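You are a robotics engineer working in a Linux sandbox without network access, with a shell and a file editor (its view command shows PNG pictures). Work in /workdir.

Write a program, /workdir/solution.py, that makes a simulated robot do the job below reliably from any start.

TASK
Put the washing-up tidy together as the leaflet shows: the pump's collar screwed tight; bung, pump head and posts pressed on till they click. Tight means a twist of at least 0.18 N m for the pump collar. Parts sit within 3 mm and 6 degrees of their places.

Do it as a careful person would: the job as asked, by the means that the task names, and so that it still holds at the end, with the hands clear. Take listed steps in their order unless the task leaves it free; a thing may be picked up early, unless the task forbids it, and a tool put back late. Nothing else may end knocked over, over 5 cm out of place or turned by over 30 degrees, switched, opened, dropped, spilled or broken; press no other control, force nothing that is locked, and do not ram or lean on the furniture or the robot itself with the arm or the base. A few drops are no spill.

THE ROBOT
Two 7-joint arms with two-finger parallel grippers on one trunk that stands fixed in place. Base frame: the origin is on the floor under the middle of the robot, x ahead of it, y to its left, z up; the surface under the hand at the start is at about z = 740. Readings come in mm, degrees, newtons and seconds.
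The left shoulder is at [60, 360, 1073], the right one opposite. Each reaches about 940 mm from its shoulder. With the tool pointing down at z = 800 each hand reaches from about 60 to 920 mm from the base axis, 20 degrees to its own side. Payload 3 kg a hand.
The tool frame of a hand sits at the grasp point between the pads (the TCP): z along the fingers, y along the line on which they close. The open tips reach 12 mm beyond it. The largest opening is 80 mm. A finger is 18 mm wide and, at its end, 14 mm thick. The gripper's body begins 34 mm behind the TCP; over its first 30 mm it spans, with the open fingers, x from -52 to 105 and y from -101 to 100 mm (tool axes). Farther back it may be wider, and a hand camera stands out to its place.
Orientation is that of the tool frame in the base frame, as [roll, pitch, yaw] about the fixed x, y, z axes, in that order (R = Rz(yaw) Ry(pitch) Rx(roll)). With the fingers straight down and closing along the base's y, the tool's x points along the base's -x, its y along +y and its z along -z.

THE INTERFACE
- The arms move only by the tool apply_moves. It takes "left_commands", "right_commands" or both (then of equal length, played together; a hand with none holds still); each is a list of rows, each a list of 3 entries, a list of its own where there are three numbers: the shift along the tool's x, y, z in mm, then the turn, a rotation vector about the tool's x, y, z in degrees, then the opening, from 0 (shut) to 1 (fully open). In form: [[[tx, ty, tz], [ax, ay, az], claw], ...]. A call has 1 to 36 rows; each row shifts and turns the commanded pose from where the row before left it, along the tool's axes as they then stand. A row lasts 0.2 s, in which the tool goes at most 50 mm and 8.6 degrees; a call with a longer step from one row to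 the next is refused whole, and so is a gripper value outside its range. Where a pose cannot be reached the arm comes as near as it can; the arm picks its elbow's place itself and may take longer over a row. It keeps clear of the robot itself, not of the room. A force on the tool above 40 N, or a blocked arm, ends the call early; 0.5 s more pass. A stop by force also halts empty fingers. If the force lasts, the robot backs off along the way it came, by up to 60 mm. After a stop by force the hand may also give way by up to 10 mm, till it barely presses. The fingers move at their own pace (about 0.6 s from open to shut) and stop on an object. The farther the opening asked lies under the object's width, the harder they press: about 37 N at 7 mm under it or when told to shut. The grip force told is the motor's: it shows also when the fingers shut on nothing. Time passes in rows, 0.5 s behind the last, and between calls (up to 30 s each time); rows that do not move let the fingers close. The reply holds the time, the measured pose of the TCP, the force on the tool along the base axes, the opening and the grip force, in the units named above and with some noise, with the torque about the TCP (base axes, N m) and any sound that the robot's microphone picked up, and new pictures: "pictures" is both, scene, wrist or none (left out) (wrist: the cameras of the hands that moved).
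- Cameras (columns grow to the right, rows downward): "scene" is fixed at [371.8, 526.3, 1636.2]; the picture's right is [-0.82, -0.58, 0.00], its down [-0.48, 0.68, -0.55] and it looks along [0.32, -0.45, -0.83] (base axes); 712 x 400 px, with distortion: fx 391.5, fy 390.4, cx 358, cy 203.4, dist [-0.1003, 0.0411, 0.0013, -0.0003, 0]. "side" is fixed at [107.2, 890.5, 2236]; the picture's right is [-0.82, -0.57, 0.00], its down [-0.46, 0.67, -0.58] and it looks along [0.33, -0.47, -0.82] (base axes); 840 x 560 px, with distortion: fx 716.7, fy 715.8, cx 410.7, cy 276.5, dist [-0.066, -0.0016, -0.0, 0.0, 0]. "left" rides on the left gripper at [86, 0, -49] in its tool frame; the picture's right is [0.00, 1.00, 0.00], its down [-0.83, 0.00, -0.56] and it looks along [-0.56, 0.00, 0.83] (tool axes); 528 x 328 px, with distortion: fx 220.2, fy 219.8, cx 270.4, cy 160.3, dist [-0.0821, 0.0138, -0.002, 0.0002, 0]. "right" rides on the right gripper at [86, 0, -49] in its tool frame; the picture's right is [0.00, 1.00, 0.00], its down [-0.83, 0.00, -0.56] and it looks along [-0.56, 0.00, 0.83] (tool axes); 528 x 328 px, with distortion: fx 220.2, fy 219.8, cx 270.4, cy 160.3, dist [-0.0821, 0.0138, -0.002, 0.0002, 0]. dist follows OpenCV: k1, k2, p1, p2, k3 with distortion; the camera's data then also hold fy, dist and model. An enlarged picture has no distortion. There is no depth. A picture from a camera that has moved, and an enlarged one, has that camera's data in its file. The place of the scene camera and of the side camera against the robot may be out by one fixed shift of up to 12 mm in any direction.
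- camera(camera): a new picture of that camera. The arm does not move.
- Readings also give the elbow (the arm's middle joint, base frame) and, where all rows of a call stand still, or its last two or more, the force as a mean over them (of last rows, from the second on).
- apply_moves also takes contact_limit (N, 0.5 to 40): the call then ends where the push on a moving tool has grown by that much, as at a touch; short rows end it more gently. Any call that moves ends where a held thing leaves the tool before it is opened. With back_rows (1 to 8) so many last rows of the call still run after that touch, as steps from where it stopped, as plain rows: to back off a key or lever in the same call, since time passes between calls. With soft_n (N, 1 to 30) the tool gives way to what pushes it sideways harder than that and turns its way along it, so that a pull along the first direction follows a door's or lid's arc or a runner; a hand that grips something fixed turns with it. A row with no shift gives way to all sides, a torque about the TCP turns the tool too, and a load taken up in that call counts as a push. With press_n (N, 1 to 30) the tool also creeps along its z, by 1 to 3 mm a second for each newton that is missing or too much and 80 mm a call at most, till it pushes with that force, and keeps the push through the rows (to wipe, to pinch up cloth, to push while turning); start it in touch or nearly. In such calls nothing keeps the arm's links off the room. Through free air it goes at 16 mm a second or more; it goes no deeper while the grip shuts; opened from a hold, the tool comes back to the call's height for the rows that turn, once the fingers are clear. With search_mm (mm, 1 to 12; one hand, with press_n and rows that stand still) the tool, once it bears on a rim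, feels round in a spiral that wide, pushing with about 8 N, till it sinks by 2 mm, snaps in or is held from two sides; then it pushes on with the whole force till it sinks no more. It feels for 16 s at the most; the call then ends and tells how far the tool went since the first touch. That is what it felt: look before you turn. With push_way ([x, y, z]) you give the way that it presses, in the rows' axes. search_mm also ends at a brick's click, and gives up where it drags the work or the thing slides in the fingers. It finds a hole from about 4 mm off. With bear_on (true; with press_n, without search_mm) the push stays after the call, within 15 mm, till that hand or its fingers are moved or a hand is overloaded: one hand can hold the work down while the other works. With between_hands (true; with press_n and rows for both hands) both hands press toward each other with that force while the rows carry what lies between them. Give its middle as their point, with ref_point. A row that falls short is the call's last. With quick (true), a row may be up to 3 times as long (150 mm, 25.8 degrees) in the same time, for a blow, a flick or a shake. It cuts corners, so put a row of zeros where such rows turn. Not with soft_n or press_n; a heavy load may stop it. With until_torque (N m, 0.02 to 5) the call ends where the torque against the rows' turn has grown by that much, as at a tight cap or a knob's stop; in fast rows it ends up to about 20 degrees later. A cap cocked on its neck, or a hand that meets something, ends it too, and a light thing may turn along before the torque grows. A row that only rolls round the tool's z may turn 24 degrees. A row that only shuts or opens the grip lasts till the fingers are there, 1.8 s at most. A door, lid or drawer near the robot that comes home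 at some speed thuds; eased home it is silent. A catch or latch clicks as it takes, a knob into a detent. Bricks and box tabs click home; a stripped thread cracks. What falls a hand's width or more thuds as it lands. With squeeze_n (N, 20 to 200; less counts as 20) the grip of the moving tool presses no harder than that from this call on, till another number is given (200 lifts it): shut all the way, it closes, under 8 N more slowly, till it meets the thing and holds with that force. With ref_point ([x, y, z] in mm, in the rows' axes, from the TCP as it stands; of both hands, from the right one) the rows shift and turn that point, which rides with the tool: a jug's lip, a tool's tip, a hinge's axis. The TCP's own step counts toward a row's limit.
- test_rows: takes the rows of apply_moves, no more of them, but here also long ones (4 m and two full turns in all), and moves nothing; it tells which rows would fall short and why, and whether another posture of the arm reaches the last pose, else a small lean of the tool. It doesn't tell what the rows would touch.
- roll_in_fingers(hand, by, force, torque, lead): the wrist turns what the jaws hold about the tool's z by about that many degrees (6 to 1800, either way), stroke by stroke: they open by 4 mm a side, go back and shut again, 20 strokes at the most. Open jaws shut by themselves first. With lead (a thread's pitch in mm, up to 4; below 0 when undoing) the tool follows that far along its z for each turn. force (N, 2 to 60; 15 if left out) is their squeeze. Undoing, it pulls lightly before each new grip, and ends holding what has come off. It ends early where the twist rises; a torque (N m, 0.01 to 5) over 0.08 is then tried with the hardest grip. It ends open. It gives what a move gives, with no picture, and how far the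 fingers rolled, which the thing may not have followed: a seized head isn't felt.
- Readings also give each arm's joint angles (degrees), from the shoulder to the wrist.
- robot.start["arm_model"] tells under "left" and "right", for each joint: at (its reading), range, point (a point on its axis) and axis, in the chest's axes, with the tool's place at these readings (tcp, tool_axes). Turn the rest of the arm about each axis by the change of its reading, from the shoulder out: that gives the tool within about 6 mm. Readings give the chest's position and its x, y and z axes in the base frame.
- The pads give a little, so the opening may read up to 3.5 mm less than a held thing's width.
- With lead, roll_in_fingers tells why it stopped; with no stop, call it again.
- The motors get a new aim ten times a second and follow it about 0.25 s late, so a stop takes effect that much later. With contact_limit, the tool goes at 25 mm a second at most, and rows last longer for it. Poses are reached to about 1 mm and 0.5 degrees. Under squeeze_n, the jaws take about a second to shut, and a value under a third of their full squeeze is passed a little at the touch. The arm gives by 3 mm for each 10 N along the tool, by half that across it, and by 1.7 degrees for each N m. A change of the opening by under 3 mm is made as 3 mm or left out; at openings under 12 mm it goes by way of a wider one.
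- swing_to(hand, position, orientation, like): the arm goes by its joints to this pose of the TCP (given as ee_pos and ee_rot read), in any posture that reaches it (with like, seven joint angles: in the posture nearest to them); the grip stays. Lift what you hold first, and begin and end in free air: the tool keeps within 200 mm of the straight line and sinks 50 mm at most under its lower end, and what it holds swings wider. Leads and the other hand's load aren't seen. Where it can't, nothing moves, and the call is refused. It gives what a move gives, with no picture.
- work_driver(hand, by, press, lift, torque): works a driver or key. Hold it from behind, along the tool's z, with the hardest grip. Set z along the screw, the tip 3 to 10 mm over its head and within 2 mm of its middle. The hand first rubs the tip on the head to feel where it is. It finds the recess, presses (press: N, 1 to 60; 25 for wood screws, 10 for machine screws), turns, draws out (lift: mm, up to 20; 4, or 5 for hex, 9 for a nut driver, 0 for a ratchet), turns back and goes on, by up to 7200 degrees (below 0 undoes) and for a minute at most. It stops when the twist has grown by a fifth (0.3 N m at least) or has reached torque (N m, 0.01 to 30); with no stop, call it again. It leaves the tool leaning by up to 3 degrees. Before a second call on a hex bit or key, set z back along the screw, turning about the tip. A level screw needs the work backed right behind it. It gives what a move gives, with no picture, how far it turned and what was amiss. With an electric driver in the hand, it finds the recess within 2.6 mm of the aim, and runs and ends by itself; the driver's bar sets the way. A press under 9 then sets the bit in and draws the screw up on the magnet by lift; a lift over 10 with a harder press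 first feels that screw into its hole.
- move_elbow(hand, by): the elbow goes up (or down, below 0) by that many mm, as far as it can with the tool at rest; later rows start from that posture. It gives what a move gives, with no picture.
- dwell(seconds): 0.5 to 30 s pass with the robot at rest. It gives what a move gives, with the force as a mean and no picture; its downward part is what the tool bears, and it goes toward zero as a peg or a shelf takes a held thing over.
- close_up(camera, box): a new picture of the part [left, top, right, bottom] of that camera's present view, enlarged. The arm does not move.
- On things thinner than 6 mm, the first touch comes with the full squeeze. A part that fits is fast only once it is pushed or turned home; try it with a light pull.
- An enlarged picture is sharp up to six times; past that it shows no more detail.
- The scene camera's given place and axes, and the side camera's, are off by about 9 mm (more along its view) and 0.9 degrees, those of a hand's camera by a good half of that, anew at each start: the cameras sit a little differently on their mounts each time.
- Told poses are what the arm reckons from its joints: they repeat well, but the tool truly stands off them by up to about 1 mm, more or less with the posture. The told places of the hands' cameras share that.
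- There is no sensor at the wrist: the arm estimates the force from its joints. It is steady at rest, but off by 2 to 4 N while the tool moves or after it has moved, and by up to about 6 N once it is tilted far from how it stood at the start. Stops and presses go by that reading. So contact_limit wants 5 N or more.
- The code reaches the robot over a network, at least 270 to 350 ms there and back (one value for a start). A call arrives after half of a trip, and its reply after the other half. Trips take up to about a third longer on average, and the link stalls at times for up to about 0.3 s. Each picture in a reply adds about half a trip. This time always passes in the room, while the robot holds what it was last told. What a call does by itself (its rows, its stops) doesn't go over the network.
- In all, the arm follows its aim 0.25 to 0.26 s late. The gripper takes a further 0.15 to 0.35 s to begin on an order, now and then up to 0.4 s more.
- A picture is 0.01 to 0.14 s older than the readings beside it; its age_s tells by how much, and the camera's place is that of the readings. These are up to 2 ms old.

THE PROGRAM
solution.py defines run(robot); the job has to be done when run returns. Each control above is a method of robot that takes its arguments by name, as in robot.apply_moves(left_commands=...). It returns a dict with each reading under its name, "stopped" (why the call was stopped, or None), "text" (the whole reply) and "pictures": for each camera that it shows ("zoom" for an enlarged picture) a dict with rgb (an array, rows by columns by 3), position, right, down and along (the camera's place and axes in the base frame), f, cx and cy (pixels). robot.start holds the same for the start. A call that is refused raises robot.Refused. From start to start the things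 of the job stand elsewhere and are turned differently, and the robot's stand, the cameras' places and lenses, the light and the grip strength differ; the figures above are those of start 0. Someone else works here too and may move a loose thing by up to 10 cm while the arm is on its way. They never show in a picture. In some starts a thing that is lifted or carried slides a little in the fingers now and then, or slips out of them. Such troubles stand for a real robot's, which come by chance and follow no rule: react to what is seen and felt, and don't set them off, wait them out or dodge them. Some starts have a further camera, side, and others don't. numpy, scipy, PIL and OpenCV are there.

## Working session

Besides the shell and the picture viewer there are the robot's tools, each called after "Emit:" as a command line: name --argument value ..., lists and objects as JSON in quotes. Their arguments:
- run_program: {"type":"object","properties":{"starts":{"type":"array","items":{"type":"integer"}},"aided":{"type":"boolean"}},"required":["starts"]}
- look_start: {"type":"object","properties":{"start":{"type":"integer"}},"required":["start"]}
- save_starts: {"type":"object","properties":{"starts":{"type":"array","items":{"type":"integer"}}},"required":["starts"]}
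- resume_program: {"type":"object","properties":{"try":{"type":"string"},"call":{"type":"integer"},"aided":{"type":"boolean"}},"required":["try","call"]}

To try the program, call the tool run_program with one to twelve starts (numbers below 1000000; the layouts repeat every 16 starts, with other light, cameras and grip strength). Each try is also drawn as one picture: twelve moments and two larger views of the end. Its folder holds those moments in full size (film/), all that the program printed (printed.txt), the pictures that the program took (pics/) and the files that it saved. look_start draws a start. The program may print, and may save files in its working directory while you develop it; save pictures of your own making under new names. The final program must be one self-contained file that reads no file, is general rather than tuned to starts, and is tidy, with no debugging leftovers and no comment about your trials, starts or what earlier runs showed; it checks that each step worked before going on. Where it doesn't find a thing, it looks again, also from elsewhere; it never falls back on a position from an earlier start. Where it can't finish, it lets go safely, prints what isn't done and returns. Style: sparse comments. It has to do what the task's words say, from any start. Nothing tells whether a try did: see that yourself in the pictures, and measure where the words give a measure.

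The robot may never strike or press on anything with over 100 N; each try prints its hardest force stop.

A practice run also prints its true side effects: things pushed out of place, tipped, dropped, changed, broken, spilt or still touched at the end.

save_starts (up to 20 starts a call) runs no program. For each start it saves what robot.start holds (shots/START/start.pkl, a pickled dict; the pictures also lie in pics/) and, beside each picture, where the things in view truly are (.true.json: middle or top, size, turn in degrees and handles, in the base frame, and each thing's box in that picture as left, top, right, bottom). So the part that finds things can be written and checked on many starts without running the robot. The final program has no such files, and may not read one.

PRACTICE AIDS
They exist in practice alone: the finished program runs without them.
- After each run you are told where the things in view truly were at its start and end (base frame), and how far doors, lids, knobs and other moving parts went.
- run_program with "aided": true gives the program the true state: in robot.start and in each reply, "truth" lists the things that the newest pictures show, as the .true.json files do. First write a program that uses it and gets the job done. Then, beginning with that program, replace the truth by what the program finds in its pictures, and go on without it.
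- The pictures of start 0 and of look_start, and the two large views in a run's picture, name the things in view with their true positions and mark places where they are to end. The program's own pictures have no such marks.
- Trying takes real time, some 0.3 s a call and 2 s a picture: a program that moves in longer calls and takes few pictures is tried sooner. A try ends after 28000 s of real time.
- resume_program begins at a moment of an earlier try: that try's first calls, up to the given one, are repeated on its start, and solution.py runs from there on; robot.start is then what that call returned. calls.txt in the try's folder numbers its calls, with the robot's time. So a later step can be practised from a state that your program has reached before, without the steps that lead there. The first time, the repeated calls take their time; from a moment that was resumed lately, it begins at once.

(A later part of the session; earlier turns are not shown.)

```bash
cd /workdir && cat src/a_geom.py src/b_models.py
```

```text
"""Assembles the washing-up tidy. Lengths are mm, angles degrees, poses 4x4 matrices."""
import collections
import contextlib
import copy
import functools
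import itertools

import cv2
import numpy as np
from scipy.ndimage import maximum_filter1d
from scipy.optimize import least_squares
from scipy.spatial import ConvexHull, cKDTree
from scipy.spatial.transform import Rotation

UP = np.array([0.0, 0.0, 1.0])
TABLE = 740.0


# ---------------------------------------------------------------- poses

def shift(x=0.0, y=0.0, z=0.0):
    T = np.eye(4)
    T[:3, 3] = x, y, z
    return T


def turn(axis, angle):
    i, j = {"x": (1, 2), "y": (2, 0), "z": (0, 1)}[axis]
    c, s = np.cos(np.radians(angle)), np.sin(np.radians(angle))
    T = np.eye(4)
    T[i, i], T[i, j], T[j, i], T[j, j] = c, -s, s, c
    return T


def pose(R, p):
    T = np.eye(4)
    T[:3, :3], T[:3, 3] = R, p
    return T


def inv(T):
    return pose(T[:3, :3].T, -T[:3, :3].T @ T[:3, 3])


def apply(T, points):
    return np.asarray(points, float) @ T[:3, :3].T + T[:3, 3]


def rotation(vector):
    return Rotation.from_rotvec(vector, degrees=True).as_matrix()


def rotvec(R):
    return Rotation.from_matrix(R[:3, :3]).as_rotvec(degrees=True)


def step(d):
    return pose(rotation(d[3:]), d[:3])


def unstep(T):
    return np.r_[T[:3, 3], rotvec(T)]


def unit(v):
    return v / np.maximum(np.linalg.norm(v, axis=-1, keepdims=True), 1e-9)


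def angle(a, b):
    return float(np.degrees(np.arccos(np.clip(unit(a) @ unit(b), -1, 1))))


def aligning(a, b):
    """The least rotation that takes direction a to b."""
    axis = np.cross(a, b)
    if np.linalg.norm(axis) < 1e-9:
        axis = np.cross(a, [0.6, 0.8, 0.01])
    return rotation(unit(axis) * angle(a, b))


def heading(v):
    return float(np.degrees(np.arctan2(v[1], v[0])))


def wrap(a, period=360):
    return (a + period / 2) % period - period / 2


def flat(T):
    return shift(*T[:2, 3], TABLE) @ turn("z", heading(T[:, 0]))


def gap(A, B):
    d = unstep(inv(A) @ B)
    return np.linalg.norm(d[:3]), np.linalg.norm(d[3:])


# ---------------------------------------------------------------- solids

def spread(length, pitch):
    n = max(1, int(round(length / pitch)))
    return (np.arange(n) + 0.5) / n


class Box:
    def __init__(self, x, y, z, radius=0.0, frame=np.eye(4)):
        limits = np.array([x, y, z], float)
        self.frame = frame @ shift(*limits.mean(1))
        self.half = np.abs(limits[:, 1] - limits[:, 0]) / 2
        self.radius = radius
        self.length = 8 * self.half.sum()

    def edges(self, eye, pitch):
        core = self.half - self.radius
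        points, tangents = [], []
        for k in range(3):
            i, j = (k + 1) % 3, (k + 2) % 3
            along = (spread(2 * core[k], pitch) * 2 - 1) * core[k]
            for a, b in itertools.product((-1, 1), repeat=2):
                corner = np.array([a * core[i], b * core[j]])
                offsets = [np.zeros(2)]
                if self.radius:
                    v = eye[[i, j]] - corner
                    half = np.arccos(min(1, self.radius / np.linalg.norm(v)))
                    limbs = np.arctan2(v[1], v[0]) + np.array([-half, half])
                    offsets = [n for n in np.c_[np.cos(limbs), np.sin(limbs)] if n[0] * a > 0 and n[1] * b > 0]
                for n in offsets:
                    p = np.zeros((len(along), 3))
                    p[:, k], p[:, [i, j]] = along, corner + n * self.radius
                    points.append(p)
                    tangents.append(np.tile(np.eye(3)[k], (len(p), 1)))
        return np.vstack(points + [np.zeros((0, 3))]), np.vstack(tangents + [np.zeros((0, 3))])

    def hit(self, eye, rays):
        rays, best = np.where(np.abs(rays) < 1e-9, 1e-9, rays), np.inf
        for inset in [*(1 - np.eye(3)), 0.45] if self.radius > 2 else [0.45]:
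            half = np.maximum(self.half - 0.05 - inset * self.radius, 0.01)
            a, b = (-half - eye) / rays, (half - eye) / rays
            near, far = np.minimum(a, b).max(1), np.maximum(a, b).min(1)
            best = np.minimum(best, np.where((near < far) & (near > 0), near, np.inf))
        return best

    def distance(self, p):
        q = np.abs(p) - self.half + self.radius
        return np.linalg.norm(np.maximum(q, 0), axis=-1) + np.minimum(q.max(-1), 0) - self.radius

    def hulls(self):
        return [np.array(list(itertools.product((-1, 1), repeat=3))) * (self.half - 0.3 * self.radius)]

    def skin(self, pitch):
        axes = [np.linspace(-h, h, int(2 * h / pitch) + 2) for h in self.half - 0.25 * self.radius]
        p = np.stack(np.meshgrid(*axes), -1).reshape(-1, 3)
        return p[(np.abs(p) > self.half - 0.25 * self.radius - 1e-6).any(1)]


class Lathe:
    """A solid turned about z from a profile of (radius, z) corners."""

    def __init__(self, profile, frame=np.eye(4)):
        self.frame = frame
        self.profile = np.array(profile, float)
        self.sides = np.c_[self.profile[:-1], self.profile[1:]]
        self.half = np.array([self.profile[:, 0].max()] * 2 + [np.abs(self.profile[:, 1]).max()])
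        self.length = 2 * np.pi * self.profile[:, 0].sum() + 2 * np.abs(np.diff(self.profile[:, 1])).sum()
        self.drums = [(max(r0, r1), min(z0, z1), max(z0, z1)) for r0, z0, r1, z1 in self.sides if z1 > z0]

    @staticmethod
    def ring(r, z, a):
        return np.c_[r * np.cos(a), r * np.sin(a), np.broadcast_to(z, np.broadcast(r, z, a).shape)]

    def edges(self, eye, pitch):
        points, tangents = [], []
        for r, z in self.profile:
            if r > 0:
                a = spread(max(2 * np.pi * r, 12 * pitch), pitch) * 2 * np.pi
                points.append(self.ring(r, z, a))
                tangents.append(self.ring(1, 0, a + np.pi / 2))
        for r0, z0, r1, z1 in self.sides:
            if z1 - z0 > 1.2:
                c = (r0 + (eye[2] - z0) * (r1 - r0) / (z1 - z0)) / max(np.hypot(*eye[:2]), 1e-6)
                if abs(c) < 1:
                    s = spread(z1 - z0, pitch * 0.7)
                    for a in np.arctan2(eye[1], eye[0]) + np.array([-1, 1]) * np.arccos(c):
                        points.append(self.ring(r0 + s * (r1 - r0), z0 + s * (z1 - z0), a))
                        tangents.append(np.tile(unit(self.ring(r1 - r0, z1 - z0, a)), (len(s), 1)))
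        return np.vstack(points), np.vstack(tangents)

    def hit(self, eye, rays):
        best = np.full(len(rays), np.inf)
        dz = np.where(np.abs(rays[:, 2]) < 1e-9, 1e-9, rays[:, 2])
        dd, ed, ee = (rays[:, :2] ** 2).sum(1), rays[:, :2] @ eye[:2], eye[:2] @ eye[:2]
        for r0, z0, r1, z1 in self.sides:
            if abs(z1 - z0) < 1e-6:
                t = (z0 - eye[2]) / dz
                rr = ee + 2 * t * ed + t * t * dd
                found = [(t, (rr >= min(r0, r1) ** 2) & (rr <= max(r0, r1) ** 2))]
            else:
                slope = (r1 - r0) / (z1 - z0)
                r = r0 + slope * (eye[2] - z0) - 0.02 * np.sign(z1 - z0)
                a, b, c = dd - (slope * dz) ** 2 + 1e-12, ed - r * slope * dz, ee - r * r
                root = np.sqrt(np.maximum(b * b - a * c, 0))
                found = [(t, (root > 0) & ((eye[2] + t * dz - z0) * (eye[2] + t * dz - z1) <= 0))
                         for t in ((-b - root) / a, (-b + root) / a)]
            for t, on in found:
                best = np.where(on & (t > 0) & (t < best), t, best)
        return best

    def distance(self, p):
        radial, best = np.hypot(p[..., 0], p[..., 1]), np.full(p.shape[:-1], np.inf)
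        for r, z0, z1 in self.drums:
            a, b = radial - r, np.maximum(z0 - p[..., 2], p[..., 2] - z1)
            best = np.minimum(best, np.hypot(np.maximum(a, 0), np.maximum(b, 0)) + np.minimum(np.maximum(a, b), 0))
        return best

    def hulls(self):
        a = np.arange(16) * np.pi / 8
        return [np.r_[self.ring(r0, z0, a), self.ring(r1, z1, a)] for r0, z0, r1, z1 in self.sides if z1 > z0]

    def skin(self, pitch):
        points = []
        for r0, z0, r1, z1 in self.sides:
            for s in np.linspace(0, 1, int(np.hypot(r1 - r0, z1 - z0) / pitch) + 2)[:-1]:
                r = r0 + s * (r1 - r0)
                a = spread(2 * np.pi * r, min(pitch, r + 0.1)) * 2 * np.pi
                points.append(self.ring(r, z0 + s * (z1 - z0), a))
        return np.vstack(points)


def rod(radius, z0, z1, frame=np.eye(4)):
    return Lathe([(0, z0), (radius, z0), (radius, z1), (0, z1)], frame)


class Shape:
    def __init__(self, *solids):
        self.solids = solids
        self.backs = [inv(s.frame) for s in solids]
        self.hulls = [apply(s.frame, h) for s in solids for h in s.hulls()]
        self.corners = np.vstack(self.hulls)
        self.middle = (self.corners.min(0) + self.corners.max(0)) / 2
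        self.reach = np.linalg.norm(self.corners - self.middle, axis=1).max()
        self.length = sum(s.length for s in solids)
        self.skins = {}

    def carrying(self, riders):
        """One shape made of this one and of others at poses in its frame."""
        solids = list(self.solids)
        for shape, T in riders:
            for solid in shape.solids:
                solids.append(copy.copy(solid))
                solids[-1].frame = T @ solid.frame
        return Shape(*solids) if riders else self

    def skin(self, pitch):
        if pitch not in self.skins:
            p = np.vstack([apply(s.frame, s.skin(pitch)) for s in self.solids])
            self.skins[pitch] = p[np.unique(np.round(p / (0.5 * pitch)), axis=0, return_index=True)[1]]
        return self.skins[pitch]

    def distance(self, points):
        return np.min([s.distance(apply(b, points)) for s, b in zip(self.solids, self.backs)], axis=0)

    def hides(self, eye, points, slack=0.4):
        length = np.linalg.norm(points - eye, axis=1)
        rays = (points - eye) / length[:, None]
        hidden = np.zeros(len(points), bool)
        for solid, back in zip(self.solids, self.backs):
            e, r = apply(back, eye), rays @ back[:3, :3].T
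            near = np.flatnonzero(~hidden & (e @ e - (r @ e) ** 2 < solid.half @ solid.half))
            if len(near):
                hidden[near] = solid.hit(e, r[near]) < length[near] - slack
        return hidden

    def edges(self, eye, pitch):
        """Points and tangents of the creases and outlines that are seen from the eye."""
        points, tangents = [], []
        for solid, back in zip(self.solids, self.backs):
            p, t = solid.edges(apply(back, eye), pitch)
            points.append(apply(solid.frame, p))
            tangents.append(t @ solid.frame[:3, :3].T)
        points, tangents = np.vstack(points), np.vstack(tangents)
        seen = ~self.hides(eye, points)
        return points[seen], tangents[seen]


# ---------------------------------------------------------------- the kit and the hand

def walls(x, y, thick, z, frame=np.eye(4)):
    return ([Box((-x, x), (s * (y - thick), s * y), z, frame=frame) for s in (1, -1)]
            + [Box((s * (x - thick), s * x), (-y, y), z, frame=frame) for s in (1, -1)])


def socket(x, y, top, mouth):
    return Lathe([(8.85, FLOOR), (8.85, top), (mouth, top), (4.3, top - 1.3), (4.3, FLOOR)], shift(x, y))


def channel(x, side):
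    at = shift(x, ROW)
    cheeks = [Box((s * 2.55, s * 5.25), (side * 25.1, side * 34.3), (FLOOR, 36.6), frame=at) for s in (1, -1)]
    return cheeks + [Box((-5.25, 5.25), (side * 31.7, side * 34.3), (FLOOR, 36.6), frame=at)]


def tray(x, y, *fixtures):
    return Shape(Box((-x, x), (-y, y), (0, 5)), *walls(x, y, 3, (4, 8.5)), *fixtures)


FLOOR, ROW, WELL, SLOT, RING, BOSS = 13.0, -12.0, -88.0, 25.0, 88.0, (105.0, 42.0)

BASE = Shape(
    Box((-127, 127), (-58.6, 58.6), (0, FLOOR), 1.5), *walls(128.95, 58.95, 2.7, (FLOOR - 1, 18)),
    *walls(31.45, 31.45, 2.7, (FLOOR, 34.4), shift(WELL, ROW)),
    *[solid for x in (-SLOT, SLOT) for side in (1, -1) for solid in channel(x, side)],
    socket(-BOSS[0], BOSS[1], 26.5, 4.6), socket(*BOSS, 26.5, 4.6), socket(0, ROW, 20.7, 5.3),
    Lathe([(29.9, FLOOR), (29.9, 23.9), (26.65, 23.9), (26.65, FLOOR)], shift(RING, ROW)))
FLASK = Shape(
    Box((-28.1, 28.1), (-28.1, 28.1), (0, 83), 5.8), Lathe([(13.8, 83), (13.8, 95.8), (8.7, 95.8), (8.7, 83)]),
    *[Box((-18, 18), (28.05, 28.15), (35.5, 65.6), frame=turn("z", a)) for a in (0, 90, 180, 270)])
BUNG = Shape(Lathe([(0, 0), (3, 0), (4, 1), (4, 7), (9, 7), (9, 10), (7, 10), (7, 24.6), (6, 25.9), (0, 25.9)]))
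TUBE = Shape(Lathe([(0, 0), (2.9, 0), (2.9, 45.5), (7.8, 53), (7.8, 82), (13.55, 82), (13.55, 85.1), (7.5, 85.1),
                    (7.5, 105), (6.45, 106), (4, 106), (4, 118.7), (2.8, 120), (0, 120)]))
COLLAR = Shape(Lathe([(14.5, 15), (14.5, 0), (18, 0), (18, 16.9), (17, 18), (8.1, 18), (8.1, 15), (14.5, 15)]))
HEAD = Shape(
    Lathe([(0, 13), (4.3, 13), (4.3, 0), (8.7, 0), (8.7, 16.3), (12.9, 16.3), (12.9, 26), (10.9, 28), (0, 28)]),
    rod(3.4, 10, 29.3, shift(z=22) @ turn("x", 90)), rod(3.4, 1, 9.5, shift(0, -29.3, 22) @ turn("x", 128)))
CUP = Shape(Lathe([(0, 0), (26, 0), (26, 77.7), (23, 77.7), (23, 3), (0, 3)]))
DIVIDER = Shape(Box((-6, 6), (-31, 31), (52, 64), 4), Box((-1.9, 1.9), (-31.1, 31.1), (0, 53)))
POST = Shape(Lathe([(0, 0), (2.5, 0), (4, 1.5), (4, 12), (6.45, 12), (6.45, 148.4), (4, 148.4), (4, 161.3), (2.3, 163),
                    (0, 163)]))
BAR = Shape(Box((-118, 118), (-9, 9), (0, 12)),
            *[Lathe([(4.8, 12.02), (4.8, -0.02)], shift(s * BOSS[0])) for s in (1, -1)])
PUMP_TRAY = tray(105, 115, Lathe([(12.4, 5), (12.4, 91), (8.5, 91), (8.5, 5)], shift(50, 76)),
                 Lathe([(7.5, 5), (7.5, 13), (4.5, 13), (4.5, 5)], shift(69, -28)), rod(3.8, 5, 15, shift(5, -38)))
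RAIL_TRAY = tray(127.5, 125, *[rod(8.5, 5, 19, shift(x, 95)) for x in (30, 85)],
                 *[Box((x - 5.5, x + 5.5), (y - 5, y + 5), (5, 17)) for x in (-40, 40) for y in (-45, 15)],
                 *[Box((x - 4, x + 4), (-115, -85), (5, 12)) for x in (-62, 62)])
LEAFLET = Shape(Box((-210, 210), (0, 3), (0, 297), frame=shift(0, -96, 1) @ turn("x", -27)))
WALL = Shape(Box((-900, 900), (98, 99), (0, 400)))

DOWN = turn("y", 180)
MOUNT = shift(86, 0, -49) @ turn("y", -34.2) @ turn("z", 90)
PALM = Shape(Box((-23, 23), (-103, 103), (-112, -34), 5), Box((-53, -22), (-16, 16), (-84, -42)),
             Box((75, 114), (-16, 16), (-89, -47)), Box((20, 80), (-9, 9), (-104, -68)),
             rod(46, -260, -105), Box((-22, 22), (-92, 92), (-170, -112)))
FOREARM = Shape(rod(72, -72, 260))


@functools.lru_cache(None)
def fingers(opening):
    y = opening / 2
    return Shape(*[Box((-half, half), (s * (y + inner), s * (y + outer)), z) for s in (1, -1)
                   for half, inner, outer, z in ((9.3, 0, 14.5, (-9, 12.3)), (10, 9, 20, (-17, -8)),
                                                 (10.5, 13, 25, (-26, -16)), (11, 10, 28, (-36, -25)))])


def reach_past(pitch):
    """How far the fingertips reach past the TCP along a line at this angle to the fingers."""
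    return 12.3 * abs(np.cos(np.radians(pitch))) + 9.3 * abs(np.sin(np.radians(pitch)))


def holds(width, height, pitches, sink=99, at=np.eye(4), cost=0.0):
    """Tool poses that close along y on the z axis at a height, with the fingertips at most sink past that axis."""
    found = []
    for pitch in {sign * p for p in pitches for sign in (1, -1)}:
        back = max(0, reach_past(90 - pitch) - sink) * np.sign(pitch)
        found.append((at @ shift(-back, 0, height) @ turn("y", -pitch) @ DOWN, width, cost))
    return found


def resting(shape, R):
    """A shape's pose when it lies turned by R with its middle over the origin."""
    x, y, _ = apply(R, shape.middle)
    return shift(-x, -y, -apply(R, shape.corners)[:, 2].min()) @ R


def pinches(shape, R):
    """Holds from every side on a small thing that lies turned by R."""
    found, rest = [], resting(shape, R)
    for yaw, pitch in itertools.product(range(0, 360, 15), (0, 22, -22, 42)):
        across = apply(turn("z", -yaw) @ rest, shape.corners)[:, 1]
        at = turn("z", yaw) @ shift(0, (across.max() + across.min()) / 2, 2.2 + reach_past(pitch))
        found.append((inv(rest) @ at @ turn("y", pitch) @ DOWN, np.ptp(across), 1 + abs(np.sin(np.radians(2 * yaw)))))
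    return found


class Kind:
    """A sort of thing: how it looks, which turns leave it the same, how it may lie and where it can be held."""

    def __init__(self, name, shape, colour, vivid, fold, lies=(), grips=(), guesses=4, laid=None):
        self.name, self.shape, self.colour, self.vivid, self.fold = name, shape, colour, vivid, fold
        self.twins = np.array([turn("z", 360 * k / fold) for k in range(fold)])
        self.rests = [resting(shape, R) for R in (np.eye(4), *lies)]
        self.laid = self.rests if laid is None else [resting(shape, R) for R in laid]
        self.grips, self.guesses = grips, guesses
        self.thinnest = min((width for _, width, _ in grips), default=0)

    def yaws(self, rest):
        span = 360 / self.fold if abs(self.rests[rest][2, 2]) > 0.99 else 360
        radius = np.hypot(*apply(self.rests[rest], self.shape.corners)[:, :2].T).max()
        return spread(np.radians(span) * max(radius, 22), 11) * span

    def at_rest(self, T):
        return any(abs(angle(T[:3, 2], UP) - angle(rest[:3, 2], UP)) < 1.5 for rest in self.rests)

    def nearest(self, goal, T):
        """The goal, turned about its z as near to T as the symmetry allows."""
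        yaw = heading((inv(goal) @ T)[:, 0])
        return goal @ turn("z", yaw if self.fold == ROUND else yaw - wrap(yaw, 360 / self.fold))


ROUND = 24
OVER, ACROSS = turn("x", 180), turn("z", 90)
STEEP, SLANT, SIDE, UNDER = (0, 10, 20, 30), (45,), (60, 75, 90), (120, 135, 160, 180)
KINDS = {kind.name: kind for kind in (
    Kind("base", BASE, "green", 1.0, 1, grips=[
        *[grip for yaw in (0, 180) for x in (-SLOT, SLOT)
          for grip in holds(68.6, 33, (0,), at=shift(x, ROW) @ turn("z", yaw))
          + holds(68.6, 35, (10, 20), at=shift(x, ROW) @ turn("z", yaw))],
        *[grip for yaw in (0, 180) for grip in holds(63, 33, (0, 15), at=shift(WELL, ROW) @ turn("z", yaw), cost=4)]]),
    Kind("leaflet", LEAFLET, "white", 1.0, 1),
    Kind("pump tray", PUMP_TRAY, "tan", 0.4, 1, guesses=3),
    Kind("rail tray", RAIL_TRAY, "tan", 0.4, 1, guesses=3),
    Kind("flask", FLASK, "amber", 1.0, 4, [turn("x", 90)],
         holds(56, 72, STEEP) + holds(56, 68, (40, 50), 5) + holds(56, 72, (45, 55), 0, cost=3) + holds(56, 45, (90,))
         + [grip for yaw in range(0, 90, 10) for pitch in (25, 40, 50, 60)
            for grip in holds(27.6, 85.5 + reach_past(pitch), (pitch,), at=turn("z", yaw), cost=3)]),
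    Kind("cup", CUP, "white", 0.6, ROUND, [turn("x", 90), OVER],
         holds(52, 62, STEEP + SLANT) + holds(52, 39, (90,)) + holds(52, 13, UNDER)),
    Kind("divider", DIVIDER, "white", 0.6, 2, [turn("y", 86), turn("x", 90)],
         [grip for y in (0, -18, 18) for grip in holds(11.5, 59, STEEP + SLANT, at=shift(y=y) @ ACROSS, cost=abs(y) / 9)]
         + holds(62, 55, STEEP + (38,), cost=1)
         + holds(62, 56, (47,), 4.5, cost=3) + holds(62, 45, (86,), 3.5, cost=3), laid=[turn("y", 86)]),
    Kind("tube", TUBE, "white", 0.6, ROUND, [turn("x", 83)],
         holds(14.6, 100, (0, 10)) + holds(14.6, 102, (20, 30) + SLANT) + holds(15.6, 68, (83,), 9),
         laid=[turn("x", 83)]),
    Kind("collar", COLLAR, "gold", 1.0, ROUND, [turn("x", 90), OVER],
         holds(36, 18.5, STEEP) + holds(36, 13, SLANT, cost=2) + holds(36, 17.5, SLANT) + holds(36, 9, (90,))
         + holds(36, 1, (135, 180))),
    Kind("head", HEAD, "black", 1.0, 1, [OVER, *[turn("y", s * 80) @ turn("z", s * 20) for s in (1, -1)]],
         [grip for yaw in (-30, -15, 0, 15, 30) for side in (90, 270)
          for grip in holds(26, 23, STEEP + SLANT, at=turn("z", side + yaw), cost=abs(yaw) / 20)
          + holds(18, 0, (135, 180), at=turn("z", side + yaw))]),
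    Kind("bung", BUNG, "red", 1.0, ROUND, [turn("x", 96.5), OVER],
         holds(14, 24, (0, 10)) + holds(14, 26, (20, 30)) + holds(14, 24.5, (48,), 5.5)
         + holds(18, 5, (135, 180), 7, cost=3) + pinches(BUNG, turn("x", 96.5)),
         guesses=6, laid=[turn("x", 96.5), turn("x", 118)]),
    Kind("post", POST, "steel", 0.2, ROUND, [turn("x", 90)],
         holds(13, 139, STEEP) + holds(13, 135, SLANT, 5) + holds(13, 82, (90,), 5),
         guesses=16, laid=[turn("x", 90)]),
    Kind("bar", BAR, "bamboo", 0.3, 2, [turn("x", 90)],
         [grip for x in (0, -30, 30, -60, 60, -85, 85) for z in (9, 13.7, 16.5)
          for grip in holds(18, z, (0, 10, 20, 35), at=shift(x), cost=abs(x) / 10 + z / 8)]
         + [grip for side in (90, -90) for grip in holds(12, 0, (0,), at=shift(z=6) @ turn("x", side) @ shift(z=5))],
         guesses=10))}
TRAYS, PARTS = list(KINDS.values())[2:4], list(KINDS.values())[4:]
```

```bash
cd /workdir && cat src/c_vision.py src/d_find.py
```

```text
# ---------------------------------------------------------------- fitting shapes to pictures

# Middle and width of each colour's tone, relative to the table's.
COLOURS = {
    "wood": ((0, 0.02, 0), (0.06, 0.1, 1.0)), "tan": ((-0.11, -0.12, 0.1), (0.055, 0.085, 0.9)),
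    "green": ((-0.55, -0.3, -0.9), (0.22, 0.22, 0.95)), "red": ((0.9, -0.15, -0.5), (0.47, 0.4, 1.2)),
    "amber": ((0.26, 0.2, -0.7), (0.17, 0.42, 1.0)), "gold": ((0.02, 0.62, -0.3), (0.17, 0.42, 1.0)),
    "white": ((-0.23, -0.36, 0.4), (0.1, 0.15, 0.75)), "black": ((-0.17, -0.28, -1.1), (0.16, 0.25, 0.75)),
    "bamboo": ((-0.01, 0.12, -0.1), (0.08, 0.12, 0.9)), "steel": ((-0.15, -0.22, -0.1), (0.12, 0.2, 0.7))}


def tone(rgb):
    """Log red over green, log green over blue, and log brightness."""
    return np.log(rgb + 6) @ np.float32([[1, 0, 1 / 3], [-1, 1, 1 / 3], [0, -1, 1 / 3]])


def tinted(tones, colour):
    middle, width = np.float32(COLOURS[colour])
    d = ((tones - middle) / width) ** 2
    return np.exp(-(d * d) @ np.ones(3, np.float32))


class View:
    """An enlarged picture of a hand's camera, with what was in front of the scene when it was taken."""
    BINS = 8

    def __init__(self, picture, lens, screens):
        u, _, vt = np.linalg.svd(np.c_[picture["right"], picture["down"], picture["along"]])
        self.told, self.lens, self.screens = pose(u @ vt, picture["position"]), lens, screens
        self.f, self.centre = picture["f"], np.array([picture["cx"], picture["cy"]]) - 0.5
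        self.rgb = np.ascontiguousarray(picture["rgb"], np.uint8)
        self.size = np.array(self.rgb.shape[1::-1])
        self.maps = {}

    @property
    def camera(self):
        return self.told @ step(self.lens.offset)

    def image(self):
        return cv2.GaussianBlur(self.rgb.astype(np.float32), (0, 0), 0.7)

    def edges(self):
        """Per pixel: the strength of a thinned edge, and the direction across it."""
        smooth = cv2.GaussianBlur(self.image, (0, 0), 0.7)
        gx, gy = cv2.Sobel(smooth, -1, 1, 0) / 8, cv2.Sobel(smooth, -1, 0, 1) / 8
        a, b, c = (gx * gx).mean(2), (gx * gy).mean(2), (gy * gy).mean(2)
        way = 0.5 * np.arctan2(2 * b, a - c)
        strength = np.sqrt(np.hypot(a - c, 2 * b)) * np.sqrt(110 / (smooth.mean(2) + 20))
        low = max(1.0, 2.5 * np.percentile(strength, 35))
        dx, dy = (np.int16(50 * strength * g(way)) for g in (np.cos, np.sin))
        return strength * (cv2.Canny(dx, dy, 50 * low, 90 * low, L2gradient=True) > 0), way

    def edge_distance(self):
        """For each direction, the distance in quarter pixels to the nearest edge that runs that way."""
        strength, way = self.edges
        runs = [(strength > 0) & (np.abs(wrap(way * self.BINS / np.pi - k, self.BINS)) < 1) for k in range(self.BINS)]
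        return np.uint8([np.minimum(4 * cv2.distanceTransform(np.uint8(~run), cv2.DIST_L2, 3), 255) for run in runs])

    def outside(self, hulls, margin):
        """A mask of the pixels that lie a margin away from some convex bodies."""
        mask = np.ones(self.rgb.shape[:2], np.uint8)
        for hull in hulls:
            if apply(inv(self.camera), hull)[:, 2].min() > 10:
                cv2.fillConvexPoly(mask, cv2.convexHull(np.int32(self.project(hull))), 0)
        return cv2.erode(mask, np.ones((2 * margin + 1,) * 2))

    def unscreened(self):
        return self.outside([apply(T, hull) for shape, T in self.screens for hull in shape.hulls], 7)

    def evidence(self, cue, clutter):
        """A blurred map of a colour, or of edges that could be upright or, off the clutter, level at twice a heading."""
        blur = 2.0 * self.f / (self.camera[2, 3] - TABLE)
        if cue == "seen":
            return np.float32(self.unscreened)
        if cue in COLOURS:
            return cv2.GaussianBlur(tinted(tone(self.image) - self.lens.wood, cue), (0, 0), blur / 2) * self.unscreened
        strength, way = self.edges
        v, u = np.nonzero(strength * self.unscreened * self.outside([] if cue == "upright" else clutter, 4))
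        across = np.c_[np.cos(way[v, u]), np.sin(way[v, u])]
        n = unit(np.c_[across, -((np.c_[u, v] - self.centre) * across).sum(1) / self.f]) @ self.camera[:3, :3].T
        twice = 2 * np.arctan2(n[:, 0], -n[:, 1])
        worth = {"cos": np.cos(twice), "sin": np.sin(twice), "upright": 1.3 * np.exp(-(n[:, 2] / 0.1) ** 2) - 0.3}[cue]
        out = np.zeros_like(strength)
        out[v, u] = worth * strength[v, u] / (strength[v, u] + 4)
        return cv2.GaussianBlur(out, (0, 0), blur) * np.float32(2.5 * blur)

    def support(self, blur):
        """How much nearer to an edge each pixel is than its neighbours are on the whole."""
        if blur not in self.maps:
            near = np.float32(120 * np.exp(-0.5 * (np.arange(256) / 4 / blur) ** 2))[self.edge_distance]
            span = (int(8 * blur) + 9,) * 2
            self.maps[blur] = np.int8([m - 0.7 * cv2.blur(m, span) for m in near])
        return self.maps[blur]

    def project(self, points, camera=None):
        q = apply(inv(self.camera if camera is None else camera), points)
        return q[..., :2] / np.maximum(q[..., 2:], 1e-3) * self.f + self.centre

    def inside(self, uv, margin=4):
        return ((uv >= margin) & (uv < self.size - 1 - margin)).all(-1)

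    def hidden(self, points, others=()):
        eye, out = self.camera[:3, 3], np.zeros(len(points), bool)
        rays = unit(points - eye)
        for shape, T in [*self.screens, *others]:
            to = apply(T, shape.middle) - eye
            near = np.flatnonzero(~out & (to @ to - np.maximum(rays @ to, 0) ** 2 < shape.reach ** 2))
            if len(near):
                out[near] = shape.hides(apply(inv(T), eye), apply(inv(T), points[near]), 1.0)
        return out

    def outline(self, shape, T, others, count):
        """The edges of a shape that should show: world points, pixels and normals in the picture."""
        eye = apply(inv(T), self.camera[:3, 3])
        pitch = max(3 * np.linalg.norm(eye - shape.middle) / self.f, shape.length / count)
        points, tangents = shape.edges(eye, pitch)
        points, tangents = apply(T, points), tangents @ T[:3, :3].T
        uv = self.project(points)
        keep = np.flatnonzero(self.inside(uv))
        keep = keep[~self.hidden(points[keep], others)]
        along = unit(self.project(points[keep] + 0.1 * tangents[keep]) - uv[keep])
        return points[keep], uv[keep], np.c_[-along[:, 1], along[:, 0]]

    def bin(self, normals):
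        return np.round(np.arctan2(normals[:, 1], normals[:, 0]) * self.BINS / np.pi).astype(int) % self.BINS

    def flow(self, points, frame):
        """Pixels per mm and per degree as the points move with a frame: points by 2 by 6."""
        uv = self.project(points)
        local = apply(inv(frame), points)
        return np.stack([self.project(apply(frame @ nudge, local)) - uv for nudge in NUDGES], -1) / 1e-3

    def nearest_edge(self, uv, normals, span):
        """Offsets along the normals to the best edge within the span, and how clear each is."""
        offsets = np.arange(-span - 1.5, span + 1.6, 0.5)
        along, profile = np.c_[-normals[:, 1], normals[:, 0]], 0
        for side in (-1.5, -0.5, 0.5, 1.5):
            at = np.float32(uv[:, None] + offsets[:, None] * normals[:, None] + side * along[:, None])
            profile = profile + cv2.remap(self.image, at, None, cv2.INTER_CUBIC, borderMode=cv2.BORDER_REPLICATE) / 4
        slope = np.linalg.norm(profile[:, 2:] - profile[:, :-2], axis=2)
        before, peak, after, offsets = slope[:, :-2], slope[:, 1:-1], slope[:, 2:], offsets[2:-2]
        worth = ((peak >= after) & (peak > before)) * peak / (peak + 8) * np.exp(-0.5 * (offsets / (0.6 * span)) ** 2)
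        best = np.arange(len(uv)), worth.argmax(1)
        a, b, c = before[best], peak[best], after[best]
        clear = (worth[best] > 0) * np.clip((b - 2) / 8, 0, 1)
        return (offsets[best[1]] + 0.25 * (a - c) / np.minimum(a - 2 * b + c, -1e-6)) * (clear > 0), clear

    def match(self, shape, T, others=(), play=0):
        """The share of the shape's edges that the picture bears out, within some pixels' play, and their count."""
        _, uv, normals = self.outline(shape, T, others, 400)
        (u, v), bins = np.round(uv).astype(int).T, self.bin(normals)
        near = [np.count_nonzero(self.edge_distance[bins, v + dv, u + du] < 6) * (1 - 0.03 * np.hypot(du, dv))
                for du, dv in itertools.product(range(-play, play + 1), repeat=2)]
        return max(near) / max(len(uv), 1), len(uv)


NUDGES = [step(d) for d in 1e-3 * np.eye(6)]
SAMPLES = np.random.default_rng(0).uniform(-1, 1, (4000, 6))
SAMPLES[0] = 0


def hunt(views, shape, T, frame, doubt, others):
    """Coarse to fine search for the pose whose outline lies on edges; doubt is the range along and about the frame."""
    doubt = np.array(doubt, float)
    held, reach, total = inv(frame) @ T, doubt.copy(), np.zeros(6)
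    for count in (3000, 1000, 600, 400, 400, 400):
        here = frame @ step(total)
        tries = SAMPLES[:count] * reach
        score, blurs = -0.02 * (((total + tries) / doubt) ** 2).sum(1), []
        for view in views:
            points, uv, normals = view.outline(shape, here @ held, others, 170)
            if len(uv) < 8:
                continue
            flow = view.flow(points, here)
            travel = np.sqrt(((flow * reach) ** 2).sum((1, 2)).mean())
            blurs.append(1.2 * 2 ** int(np.clip(np.log2(travel / 5), 0, 3)))
            moved = (uv + 0.5).astype(np.float32) + np.float32(tries @ flow.reshape(-1, 6).T).reshape(count, -1, 2)
            u, v = np.moveaxis(np.clip(moved.astype(int), 0, view.size - 1), -1, 0)
            score += view.support(blurs[-1])[view.bin(normals), v, u].sum(1) / 120 / (len(uv) + 30)
        total += tries[score.argmax()]
        reach *= 0.45
        if count < 1000 and max(blurs, default=0) < 1.3:
            break
    return frame @ step(total) @ held


def polish(views, shape, T, frame, prior, sigma, others=(), lenses=(), spans=(3, 2, 2)):
    """Least squares on the edges, drawn toward a prior pose by sigma; the given lenses' offsets are fitted too."""
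    held = inv(frame) @ prior
    weights = np.concatenate([sigma] + [lens.SIGMA for lens in lenses]) ** -2.0
    for span in spans:
        here = T @ inv(held)
        H = np.diag(weights)
        g = -weights * np.concatenate([unstep(inv(frame) @ here)] + [lens.offset for lens in lenses])
        for view in views:
            points, uv, normals = view.outline(shape, T, others, 900)
            if len(uv) < 8:
                continue
            offsets, clear = view.nearest_edge(uv, normals, span)
            J = np.zeros((len(uv), len(g)))
            J[:, :6] = np.einsum("nij,ni->nj", view.flow(points, here), normals)
            if view.lens in lenses:
                k = 6 + 6 * lenses.index(view.lens)
                J[:, k:k + 6] = -np.einsum("nij,ni->nj", view.flow(points, view.camera), normals)
            scale = max(0.6, span / 3.5)
            # Neighbouring points share their errors, and the shapes are true to about a quarter of a millimetre.
            noise = max(scale, 0.25 * view.f / np.linalg.norm(points.mean(0) - view.camera[:3, 3]))
            w = clear / (1 + (offsets / scale) ** 2) ** 2 / noise ** 2 * min(0.15, 25 / len(uv))
            H += J.T @ (J * w[:, None])
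            g += J.T @ (w * offsets)
        change = np.linalg.solve(H, g)
        T = here @ step(change[:6]) @ held
        for k, lens in enumerate(lenses):
            lens.offset = lens.offset + change[6 + 6 * k:12 + 6 * k]
    return T


def fit(views, shape, T, doubt, others=(), frame=None):
    """The pose within the doubt of T that fits the views best."""
    if frame is None:
        frame = shift(*apply(T, shape.middle))
    return polish(views, shape, hunt(views, shape, T, frame, doubt, others), frame, T, np.array(doubt) / 2, others)


class Lens:
    """What is learnt about a hand's camera: how it sits off its told place, and how the table looks in it."""
    SIGMA = np.array([4, 4, 4, 0.5, 0.5, 0.5])

    def __init__(self):
        self.offset = np.zeros(6)
        self.wood = None


def calibrate(views, T, doubt, least):
    """Fits the base and the offsets of both cameras, from the least count of views each; returns its pose, or None."""
    seen = []
    for view in views:
        own = fit([view], BASE, T, doubt)
        share, count = view.match(BASE, own)
        if share > 0.42 and count > 60:
            points, uv, _ = view.outline(BASE, own, (), 100)
            seen.append((view, apply(inv(own), points), uv))
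    views = [view for view, _, _ in seen]
    lenses = [lens for lens, count in collections.Counter(view.lens for view in views).items() if count >= least]
    if len(lenses) < 2:
        return None
    frame, prior, sigma = shift(*T[:2, 3], TABLE), flat(T), np.array([20, 20, 0.3, 0.1, 0.1, 5])
    before = np.concatenate([np.zeros(6)] + [lens.offset for lens in lenses])

    def placed(x):
        for k, lens in enumerate(lenses):
            lens.offset = x[6 + 6 * k:12 + 6 * k]
        return frame @ step(x[:6]) @ inv(frame) @ prior

    def misfit(x):
        B = placed(x)
        errors = [(view.project(apply(B, local)) - uv).ravel() * 2 / len(uv) ** 0.5 for view, local, uv in seen]
        return np.concatenate(errors + [x / np.concatenate([sigma] + [lens.SIGMA for lens in lenses])])

    T = placed(least_squares(misfit, before, loss="soft_l1", max_nfev=15).x)
    T = polish(views, BASE, T, frame, prior, sigma, lenses=lenses)
    if np.percentile([view.match(BASE, T)[0] for view in views], 15) > 0.5:
        return flat(T)
    placed(before)
    return None


# ---------------------------------------------------------------- finding things without a guess

def learn_wood(views):
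    """Sets a camera's table tone to the commonest woody one on the table's plane."""
    grid, tones = np.mgrid[380:860:6, -480:480:6, TABLE:TABLE + 1].reshape(3, -1).T, []
    for view in views:
        uv = view.project(grid)
        u, v = uv[view.inside(uv)].astype(int).T
        tones.append(tone(view.image[v, u]))
    tones = np.vstack(tones)
    wood = np.array([0.28, 0.44])
    for width in (2, 1.5, 1, 1, 1, 1):
        near = (np.abs(tones[:, :2] - wood) < width * np.array([0.05, 0.08])).all(1)
        wood = np.median(tones[near, :2], axis=0)
    views[0].lens.wood = np.float32([*wood, np.median(tones[near, 2])])


class Scan:
    """The evidence of several views, gathered in level layers over a patch of the table."""
    CELL, LAYER, BORDER = 3.0, 10.0, 85

    def __init__(self, views, low, high, clutter=()):
        self.views, self.low = views, np.array(low, float)
        self.size = ((np.array(high) - low) / self.CELL).astype(int)
        self.evidence = functools.lru_cache(5)(lambda cue: [view.evidence(cue, clutter) for view in views])
        self.layers = {}

    def layer(self, cue, level):
        if (cue, level) not in self.layers:
            self.layers[cue, level] = self.gather(cue, level)
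        return self.layers[cue, level]

    def gather(self, cue, level):
        total = 0
        for view, evidence in zip(self.views, self.evidence(cue)):
            lens = np.array([[view.f, 0, view.centre[0]], [0, view.f, view.centre[1]], [0, 0, 1]])
            plane = (inv(view.camera) @ shift(*self.low, TABLE + level * self.LAYER))[:3, [1, 0, 3]]
            total += cv2.warpPerspective(evidence, lens @ plane * [self.CELL, self.CELL, 1], self.size[::-1],
                                         flags=cv2.INTER_LINEAR | cv2.WARP_INVERSE_MAP)
        total = np.pad(total, self.BORDER)
        return total if cue == "seen" else total / np.maximum(self.layer("seen", level), 1.3)

    @staticmethod
    @functools.lru_cache(None)
    def template(kind, rest):
        """Sample points of a resting thing: on its edges, with their tangents, and in and around its body."""
        T, rng = kind.rests[rest], np.random.default_rng(0)
        eyes = apply(inv(T), [(0, 0, 900), (-400, 0, 700), (200, 350, 700), (200, -350, 700)])
        points, tangents = map(np.vstack, zip(*[kind.shape.edges(eye, 2.0) for eye in eyes]))
        some = rng.choice(len(points), 110)
        skin = kind.shape.skin(max(2, kind.shape.reach // 20))
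        skin = skin[~kind.shape.hides(eyes[0], skin, 4)]
        around = skin[rng.choice(len(skin), 3000)] + unit(rng.normal(size=(3000, 3)) * [1, 1, 0]) @ T[:3, :3] * 11
        around = around[kind.shape.distance(around) > 6][:40]
        return (apply(T, points[some]), tangents[some] @ T[:3, :3].T,
                apply(T, skin[rng.choice(len(skin), 40)]), apply(T, around))

    def score(self, kind, rest, yaw):
        points, tangents, body, around = self.template(kind, rest)
        twice, upright = 2 * (np.arctan2(tangents[:, 1], tangents[:, 0]) + np.radians(yaw)), abs(tangents[:, 2]) > 0.8
        total = np.zeros(self.size, np.float32)
        for cue, at, weights in (("cos", points, np.cos(twice) * ~upright), ("sin", points, np.sin(twice) * ~upright),
                                 ("upright", points, upright * 1.0), (kind.colour, body, np.full(len(body), kind.vivid)),
                                 (kind.colour, around, np.full(len(around), -kind.vivid))):
            cells = apply(turn("z", yaw), at + 3 * UP) / [self.CELL, self.CELL, self.LAYER]
            for (i, j, level), weight in zip(np.round(cells).astype(int) + [self.BORDER, self.BORDER, 0], weights):
                if abs(weight) > 0.15:
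                    patch = self.layer(cue, level)[i:i + self.size[0], j:j + self.size[1]]
                    cv2.scaleAdd(patch, weight / len(at), total, total)
        return total

    def guesses(self, kind, rests):
        """Likely poses of a kind of thing, the best first."""
        found, kept = [], []
        for rest in rests:
            for yaw in kind.yaws(rest):
                score = self.score(kind, rest, yaw)
                peaks = np.argwhere(score == cv2.dilate(score, np.ones((7, 7))))
                found += [(score[i, j], rest, yaw, self.low + self.CELL * np.array([i, j]))
                          for i, j in peaks[np.argsort(-score[tuple(peaks.T)])[:40]]]
        for _, rest, yaw, place in sorted(found, key=lambda guess: -guess[0]):
            if not any(rest == r and abs(wrap(yaw - y)) < 35 and np.linalg.norm(place - p) < 0.25 * kind.shape.reach
                       for r, y, p in kept):
                kept.append((rest, yaw, place))
                yield shift(*place, TABLE + 3) @ turn("z", yaw) @ kind.rests[rest]

    def places(self, cells):
        return self.low + self.CELL * (np.array(cells) - self.BORDER)

    def table(self):
        """The lines that bound the table, as rows of an outward normal and an offset."""
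        wood = cv2.morphologyEx(np.uint8(self.layer("wood", 0) > 0.35), cv2.MORPH_OPEN, np.ones((9, 9)))
        return ConvexHull(self.places(np.argwhere(wood))).equations

    def leaflet(self):
        """The leaflet faces the robot: a band of paper with bare table before it and at both its ends."""
        paper, wood = self.layer("white", 0), self.layer("wood", 0)
        ends = cv2.blur(wood, (12, 8))
        bare = np.roll(cv2.blur(wood, (136, 6)), 4, 0) + 0.4 * sum(np.roll(ends, (-4, s), (0, 1)) for s in (78, -78))
        score = np.roll(cv2.blur(paper, (136, 12)), -7, 0) * bare
        return shift(*self.places(np.unravel_index(score.argmax(), score.shape)) + [96, 0], TABLE) @ turn("z", -90)


def showing(views, shape, T, most=5):
    """The views that show most of a thing."""
    points = apply(T, shape.corners)[::1 + len(shape.corners) // 40]
    shown = []
    for view in views:
        uv = view.project(points)
        u, v = uv[view.inside(uv)].astype(int).T
        size = view.f / np.linalg.norm(points.mean(0) - view.camera[:3, 3])
        shown.append(view.unscreened[v, u].sum() / len(points) * size ** 0.5)
    return [views[i] for i in np.argsort(shown)[::-1][:most] if shown[i] > 0.25 * max(shown)]


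def likeness(views, kind, T, others, riders=()):
    """The shares of a thing's edges, with those of what rides on it, and of its colour that the views bear out."""
    whole = kind.shape.carrying(riders)
    matches = np.array([view.match(whole, T, others, 2 * (len(views) > 1)) for view in views]).reshape(-1, 2)
    others = [*others, *((shape, T @ local) for shape, local in riders)]
    skin, tints = apply(T, kind.shape.skin(max(2, kind.shape.reach // 8))), []
    for view in views:
        uv = view.project(skin)
        shown = np.flatnonzero(view.inside(uv))
        u, v = np.round(uv[shown[~view.hidden(skin[shown], others)]]).astype(int).T
        tints.extend(tinted(tone(view.image[v, u]) - view.lens.wood, kind.colour))
    return matches[:, 0] @ matches[:, 1] / (matches[:, 1].sum() + 5), sum(tints) / (len(tints) + 5)


class Thing:
    """A thing on the table, or one that is fitted and so moves with the base."""

    def __init__(self, kind, T):
        self.kind, self.local, self.base = kind, T, None

    @property
    def pose(self):
        return self.local if self.base is None else self.base.pose @ self.local

    @pose.setter
    def pose(self, T):
        self.local = T if self.base is None else inv(self.base.pose) @ T

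    def attach(self, base):
        T, self.base = self.pose, base
        self.pose = T

    @property
    def middle(self):
        return apply(self.pose, self.kind.shape.middle)


class Bench:
    """What is known to be on the table."""

    def __init__(self):
        self.things, self.sides = [], None

    @property
    def level(self):
        """The table's height; until the table has been surveyed, one that is over any part."""
        return TABLE + 175 * (self.sides is None)

    def named(self, *names):
        return [thing for thing in self.things if thing.kind.name in names]

    def solids(self, but=None):
        return [(thing.kind.shape, thing.pose) for thing in self.things
                if but is None or but not in (thing, thing.base)]

    def riders(self, base):
        return [(thing.kind.shape, thing.local) for thing in self.things if base and thing.base is base]

    def clutter(self):
        """The leaflet and the rims and fixtures of the trays, whose edges can be taken for a part's."""
        return [apply(thing.pose, hull) for thing in self.named("leaflet", "pump tray", "rail tray", "base")
                for hull in thing.kind.shape.hulls[thing.kind.name != "leaflet":]]

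    def cloud(self, but=None):
        points = [apply(T, shape.skin(10 if shape is LEAFLET else 4)) for shape, T in self.solids(but)]
        points += [apply(leaflet.pose, WALL.skin(20)) for leaflet in self.named("leaflet")]
        points = np.vstack(points + [np.zeros((0, 3))])
        return points[points[:, 2] > TABLE + 3]

    def ground(self, points, inset=0.0, but=None):
        """The height of the table, a tray's floor or the base's floor under the points."""
        height = np.full(np.shape(points)[:-1], self.level)
        for thing in self.named("pump tray", "rail tray", "base"):
            half = thing.kind.shape.solids[0].half
            within = (np.abs(apply(inv(thing.pose), points)[..., :2]) < half[:2] - inset).all(-1)
            height = np.where(within & (thing is not but), np.maximum(height, TABLE + 2 * half[2]), height)
        return height

    def margin(self, points):
        """How far points lie inside the table's edges."""
        return -(points[..., :2] @ self.sides[:, :2].T + self.sides[:, 2]).max(-1)

    def vacant(self, kind, T, but):
        """Whether a thing could be there: on the table, not on the leaflet, and not where another part stands."""
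        skin, middle = apply(T, kind.shape.skin(max(4, kind.shape.reach // 8))), apply(T, kind.shape.middle)
        if self.sides is not None and self.margin(middle) < 5:
            return False
        for thing in self.things:
            if thing.kind.name == "leaflet":
                x, y, _ = apply(inv(thing.pose), middle)
                if y > 98 or (abs(x) < 215 and y > -115):
                    return False
            elif (thing is not but and thing.kind not in TRAYS and kind not in TRAYS
                  and np.linalg.norm(thing.middle - middle) < thing.kind.shape.reach + kind.shape.reach
                  and (thing.kind.shape.distance(apply(inv(thing.pose), skin)) < 2).mean() > 0.45):
                return False
        return True

    def refit(self, views, kind, T, reach, but=None, settle=False):
        """Fits a thing about a guess; returns the pose and the shares of edges and colour that are borne out.

        With settle, its height is unknown at first, and it is then put on what lies under it."""
        others, riders, upright = self.solids(but), self.riders(but), abs(T[2, 2]) > 0.9
        shape, slab = kind.shape.carrying(riders), kind in TRAYS or kind.name == "base"
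        rise, lean = (0.3, 0.2) if kind.at_rest(T) else (2, 6)
        if settle:
            rise, lean = 7, 5 if kind.name == "bar" or not upright else lean
        yaw = 0.1 if kind.fold == ROUND and upright else min(20, 60 * reach / kind.shape.reach)
        T = fit(views, shape, T, [reach, reach, rise, lean, lean, yaw], others)
        corners = apply(T, kind.shape.corners)
        above = (corners[:, 2] - (TABLE if slab else self.ground(corners, 4))).min()
        if settle and (above < 2.5 or slab):
            T = shift(z=-above) @ T
            T = polish(views, shape, T, shift(*apply(T, shape.middle)), T, np.array([2, 2, 0.01, 0.01, 0.01, 2]), others)
        if slab:
            T = flat(T)
        elif kind.fold == ROUND and not upright:
            T = T @ turn("z", heading(T[:3, :3].T @ np.cross(UP, T[:3, 2])))
        return T, *likeness(views, kind, T, others, riders)

    def search(self, scan, kind, rests, but=None):
        """The worth and the pose of the guess that the scan's views bear out best; the pose may be None."""
        def tried(T, reach):
            T, edges, colour = self.refit(showing(scan.views, kind.shape, T), kind, T, reach, but, settle=True)
            return (edges + 0.5 * min(colour, 0.6)) * (colour > 0.25 and self.vacant(kind, T, but)), edges, T

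        slab = kind in TRAYS or kind.name == "base"
        guesses = (T if slab else shift(z=self.ground(apply(T, kind.shape.middle)) - TABLE - 3) @ T
                   for T in scan.guesses(kind, rests) if self.vacant(kind, T, but))
        found = [tried(T, 10) for T in itertools.islice(guesses, kind.guesses * len(rests))]
        found += [tried(T, 6) for _, _, T in sorted(found, key=lambda one: -one[0])[:3]]
        least = 0.3 if kind in TRAYS or self.sides is None else 0.48
        return max([(worth, T) for worth, edges, T in found if worth and edges > least],
                   key=lambda one: one[0], default=(0, None))
```

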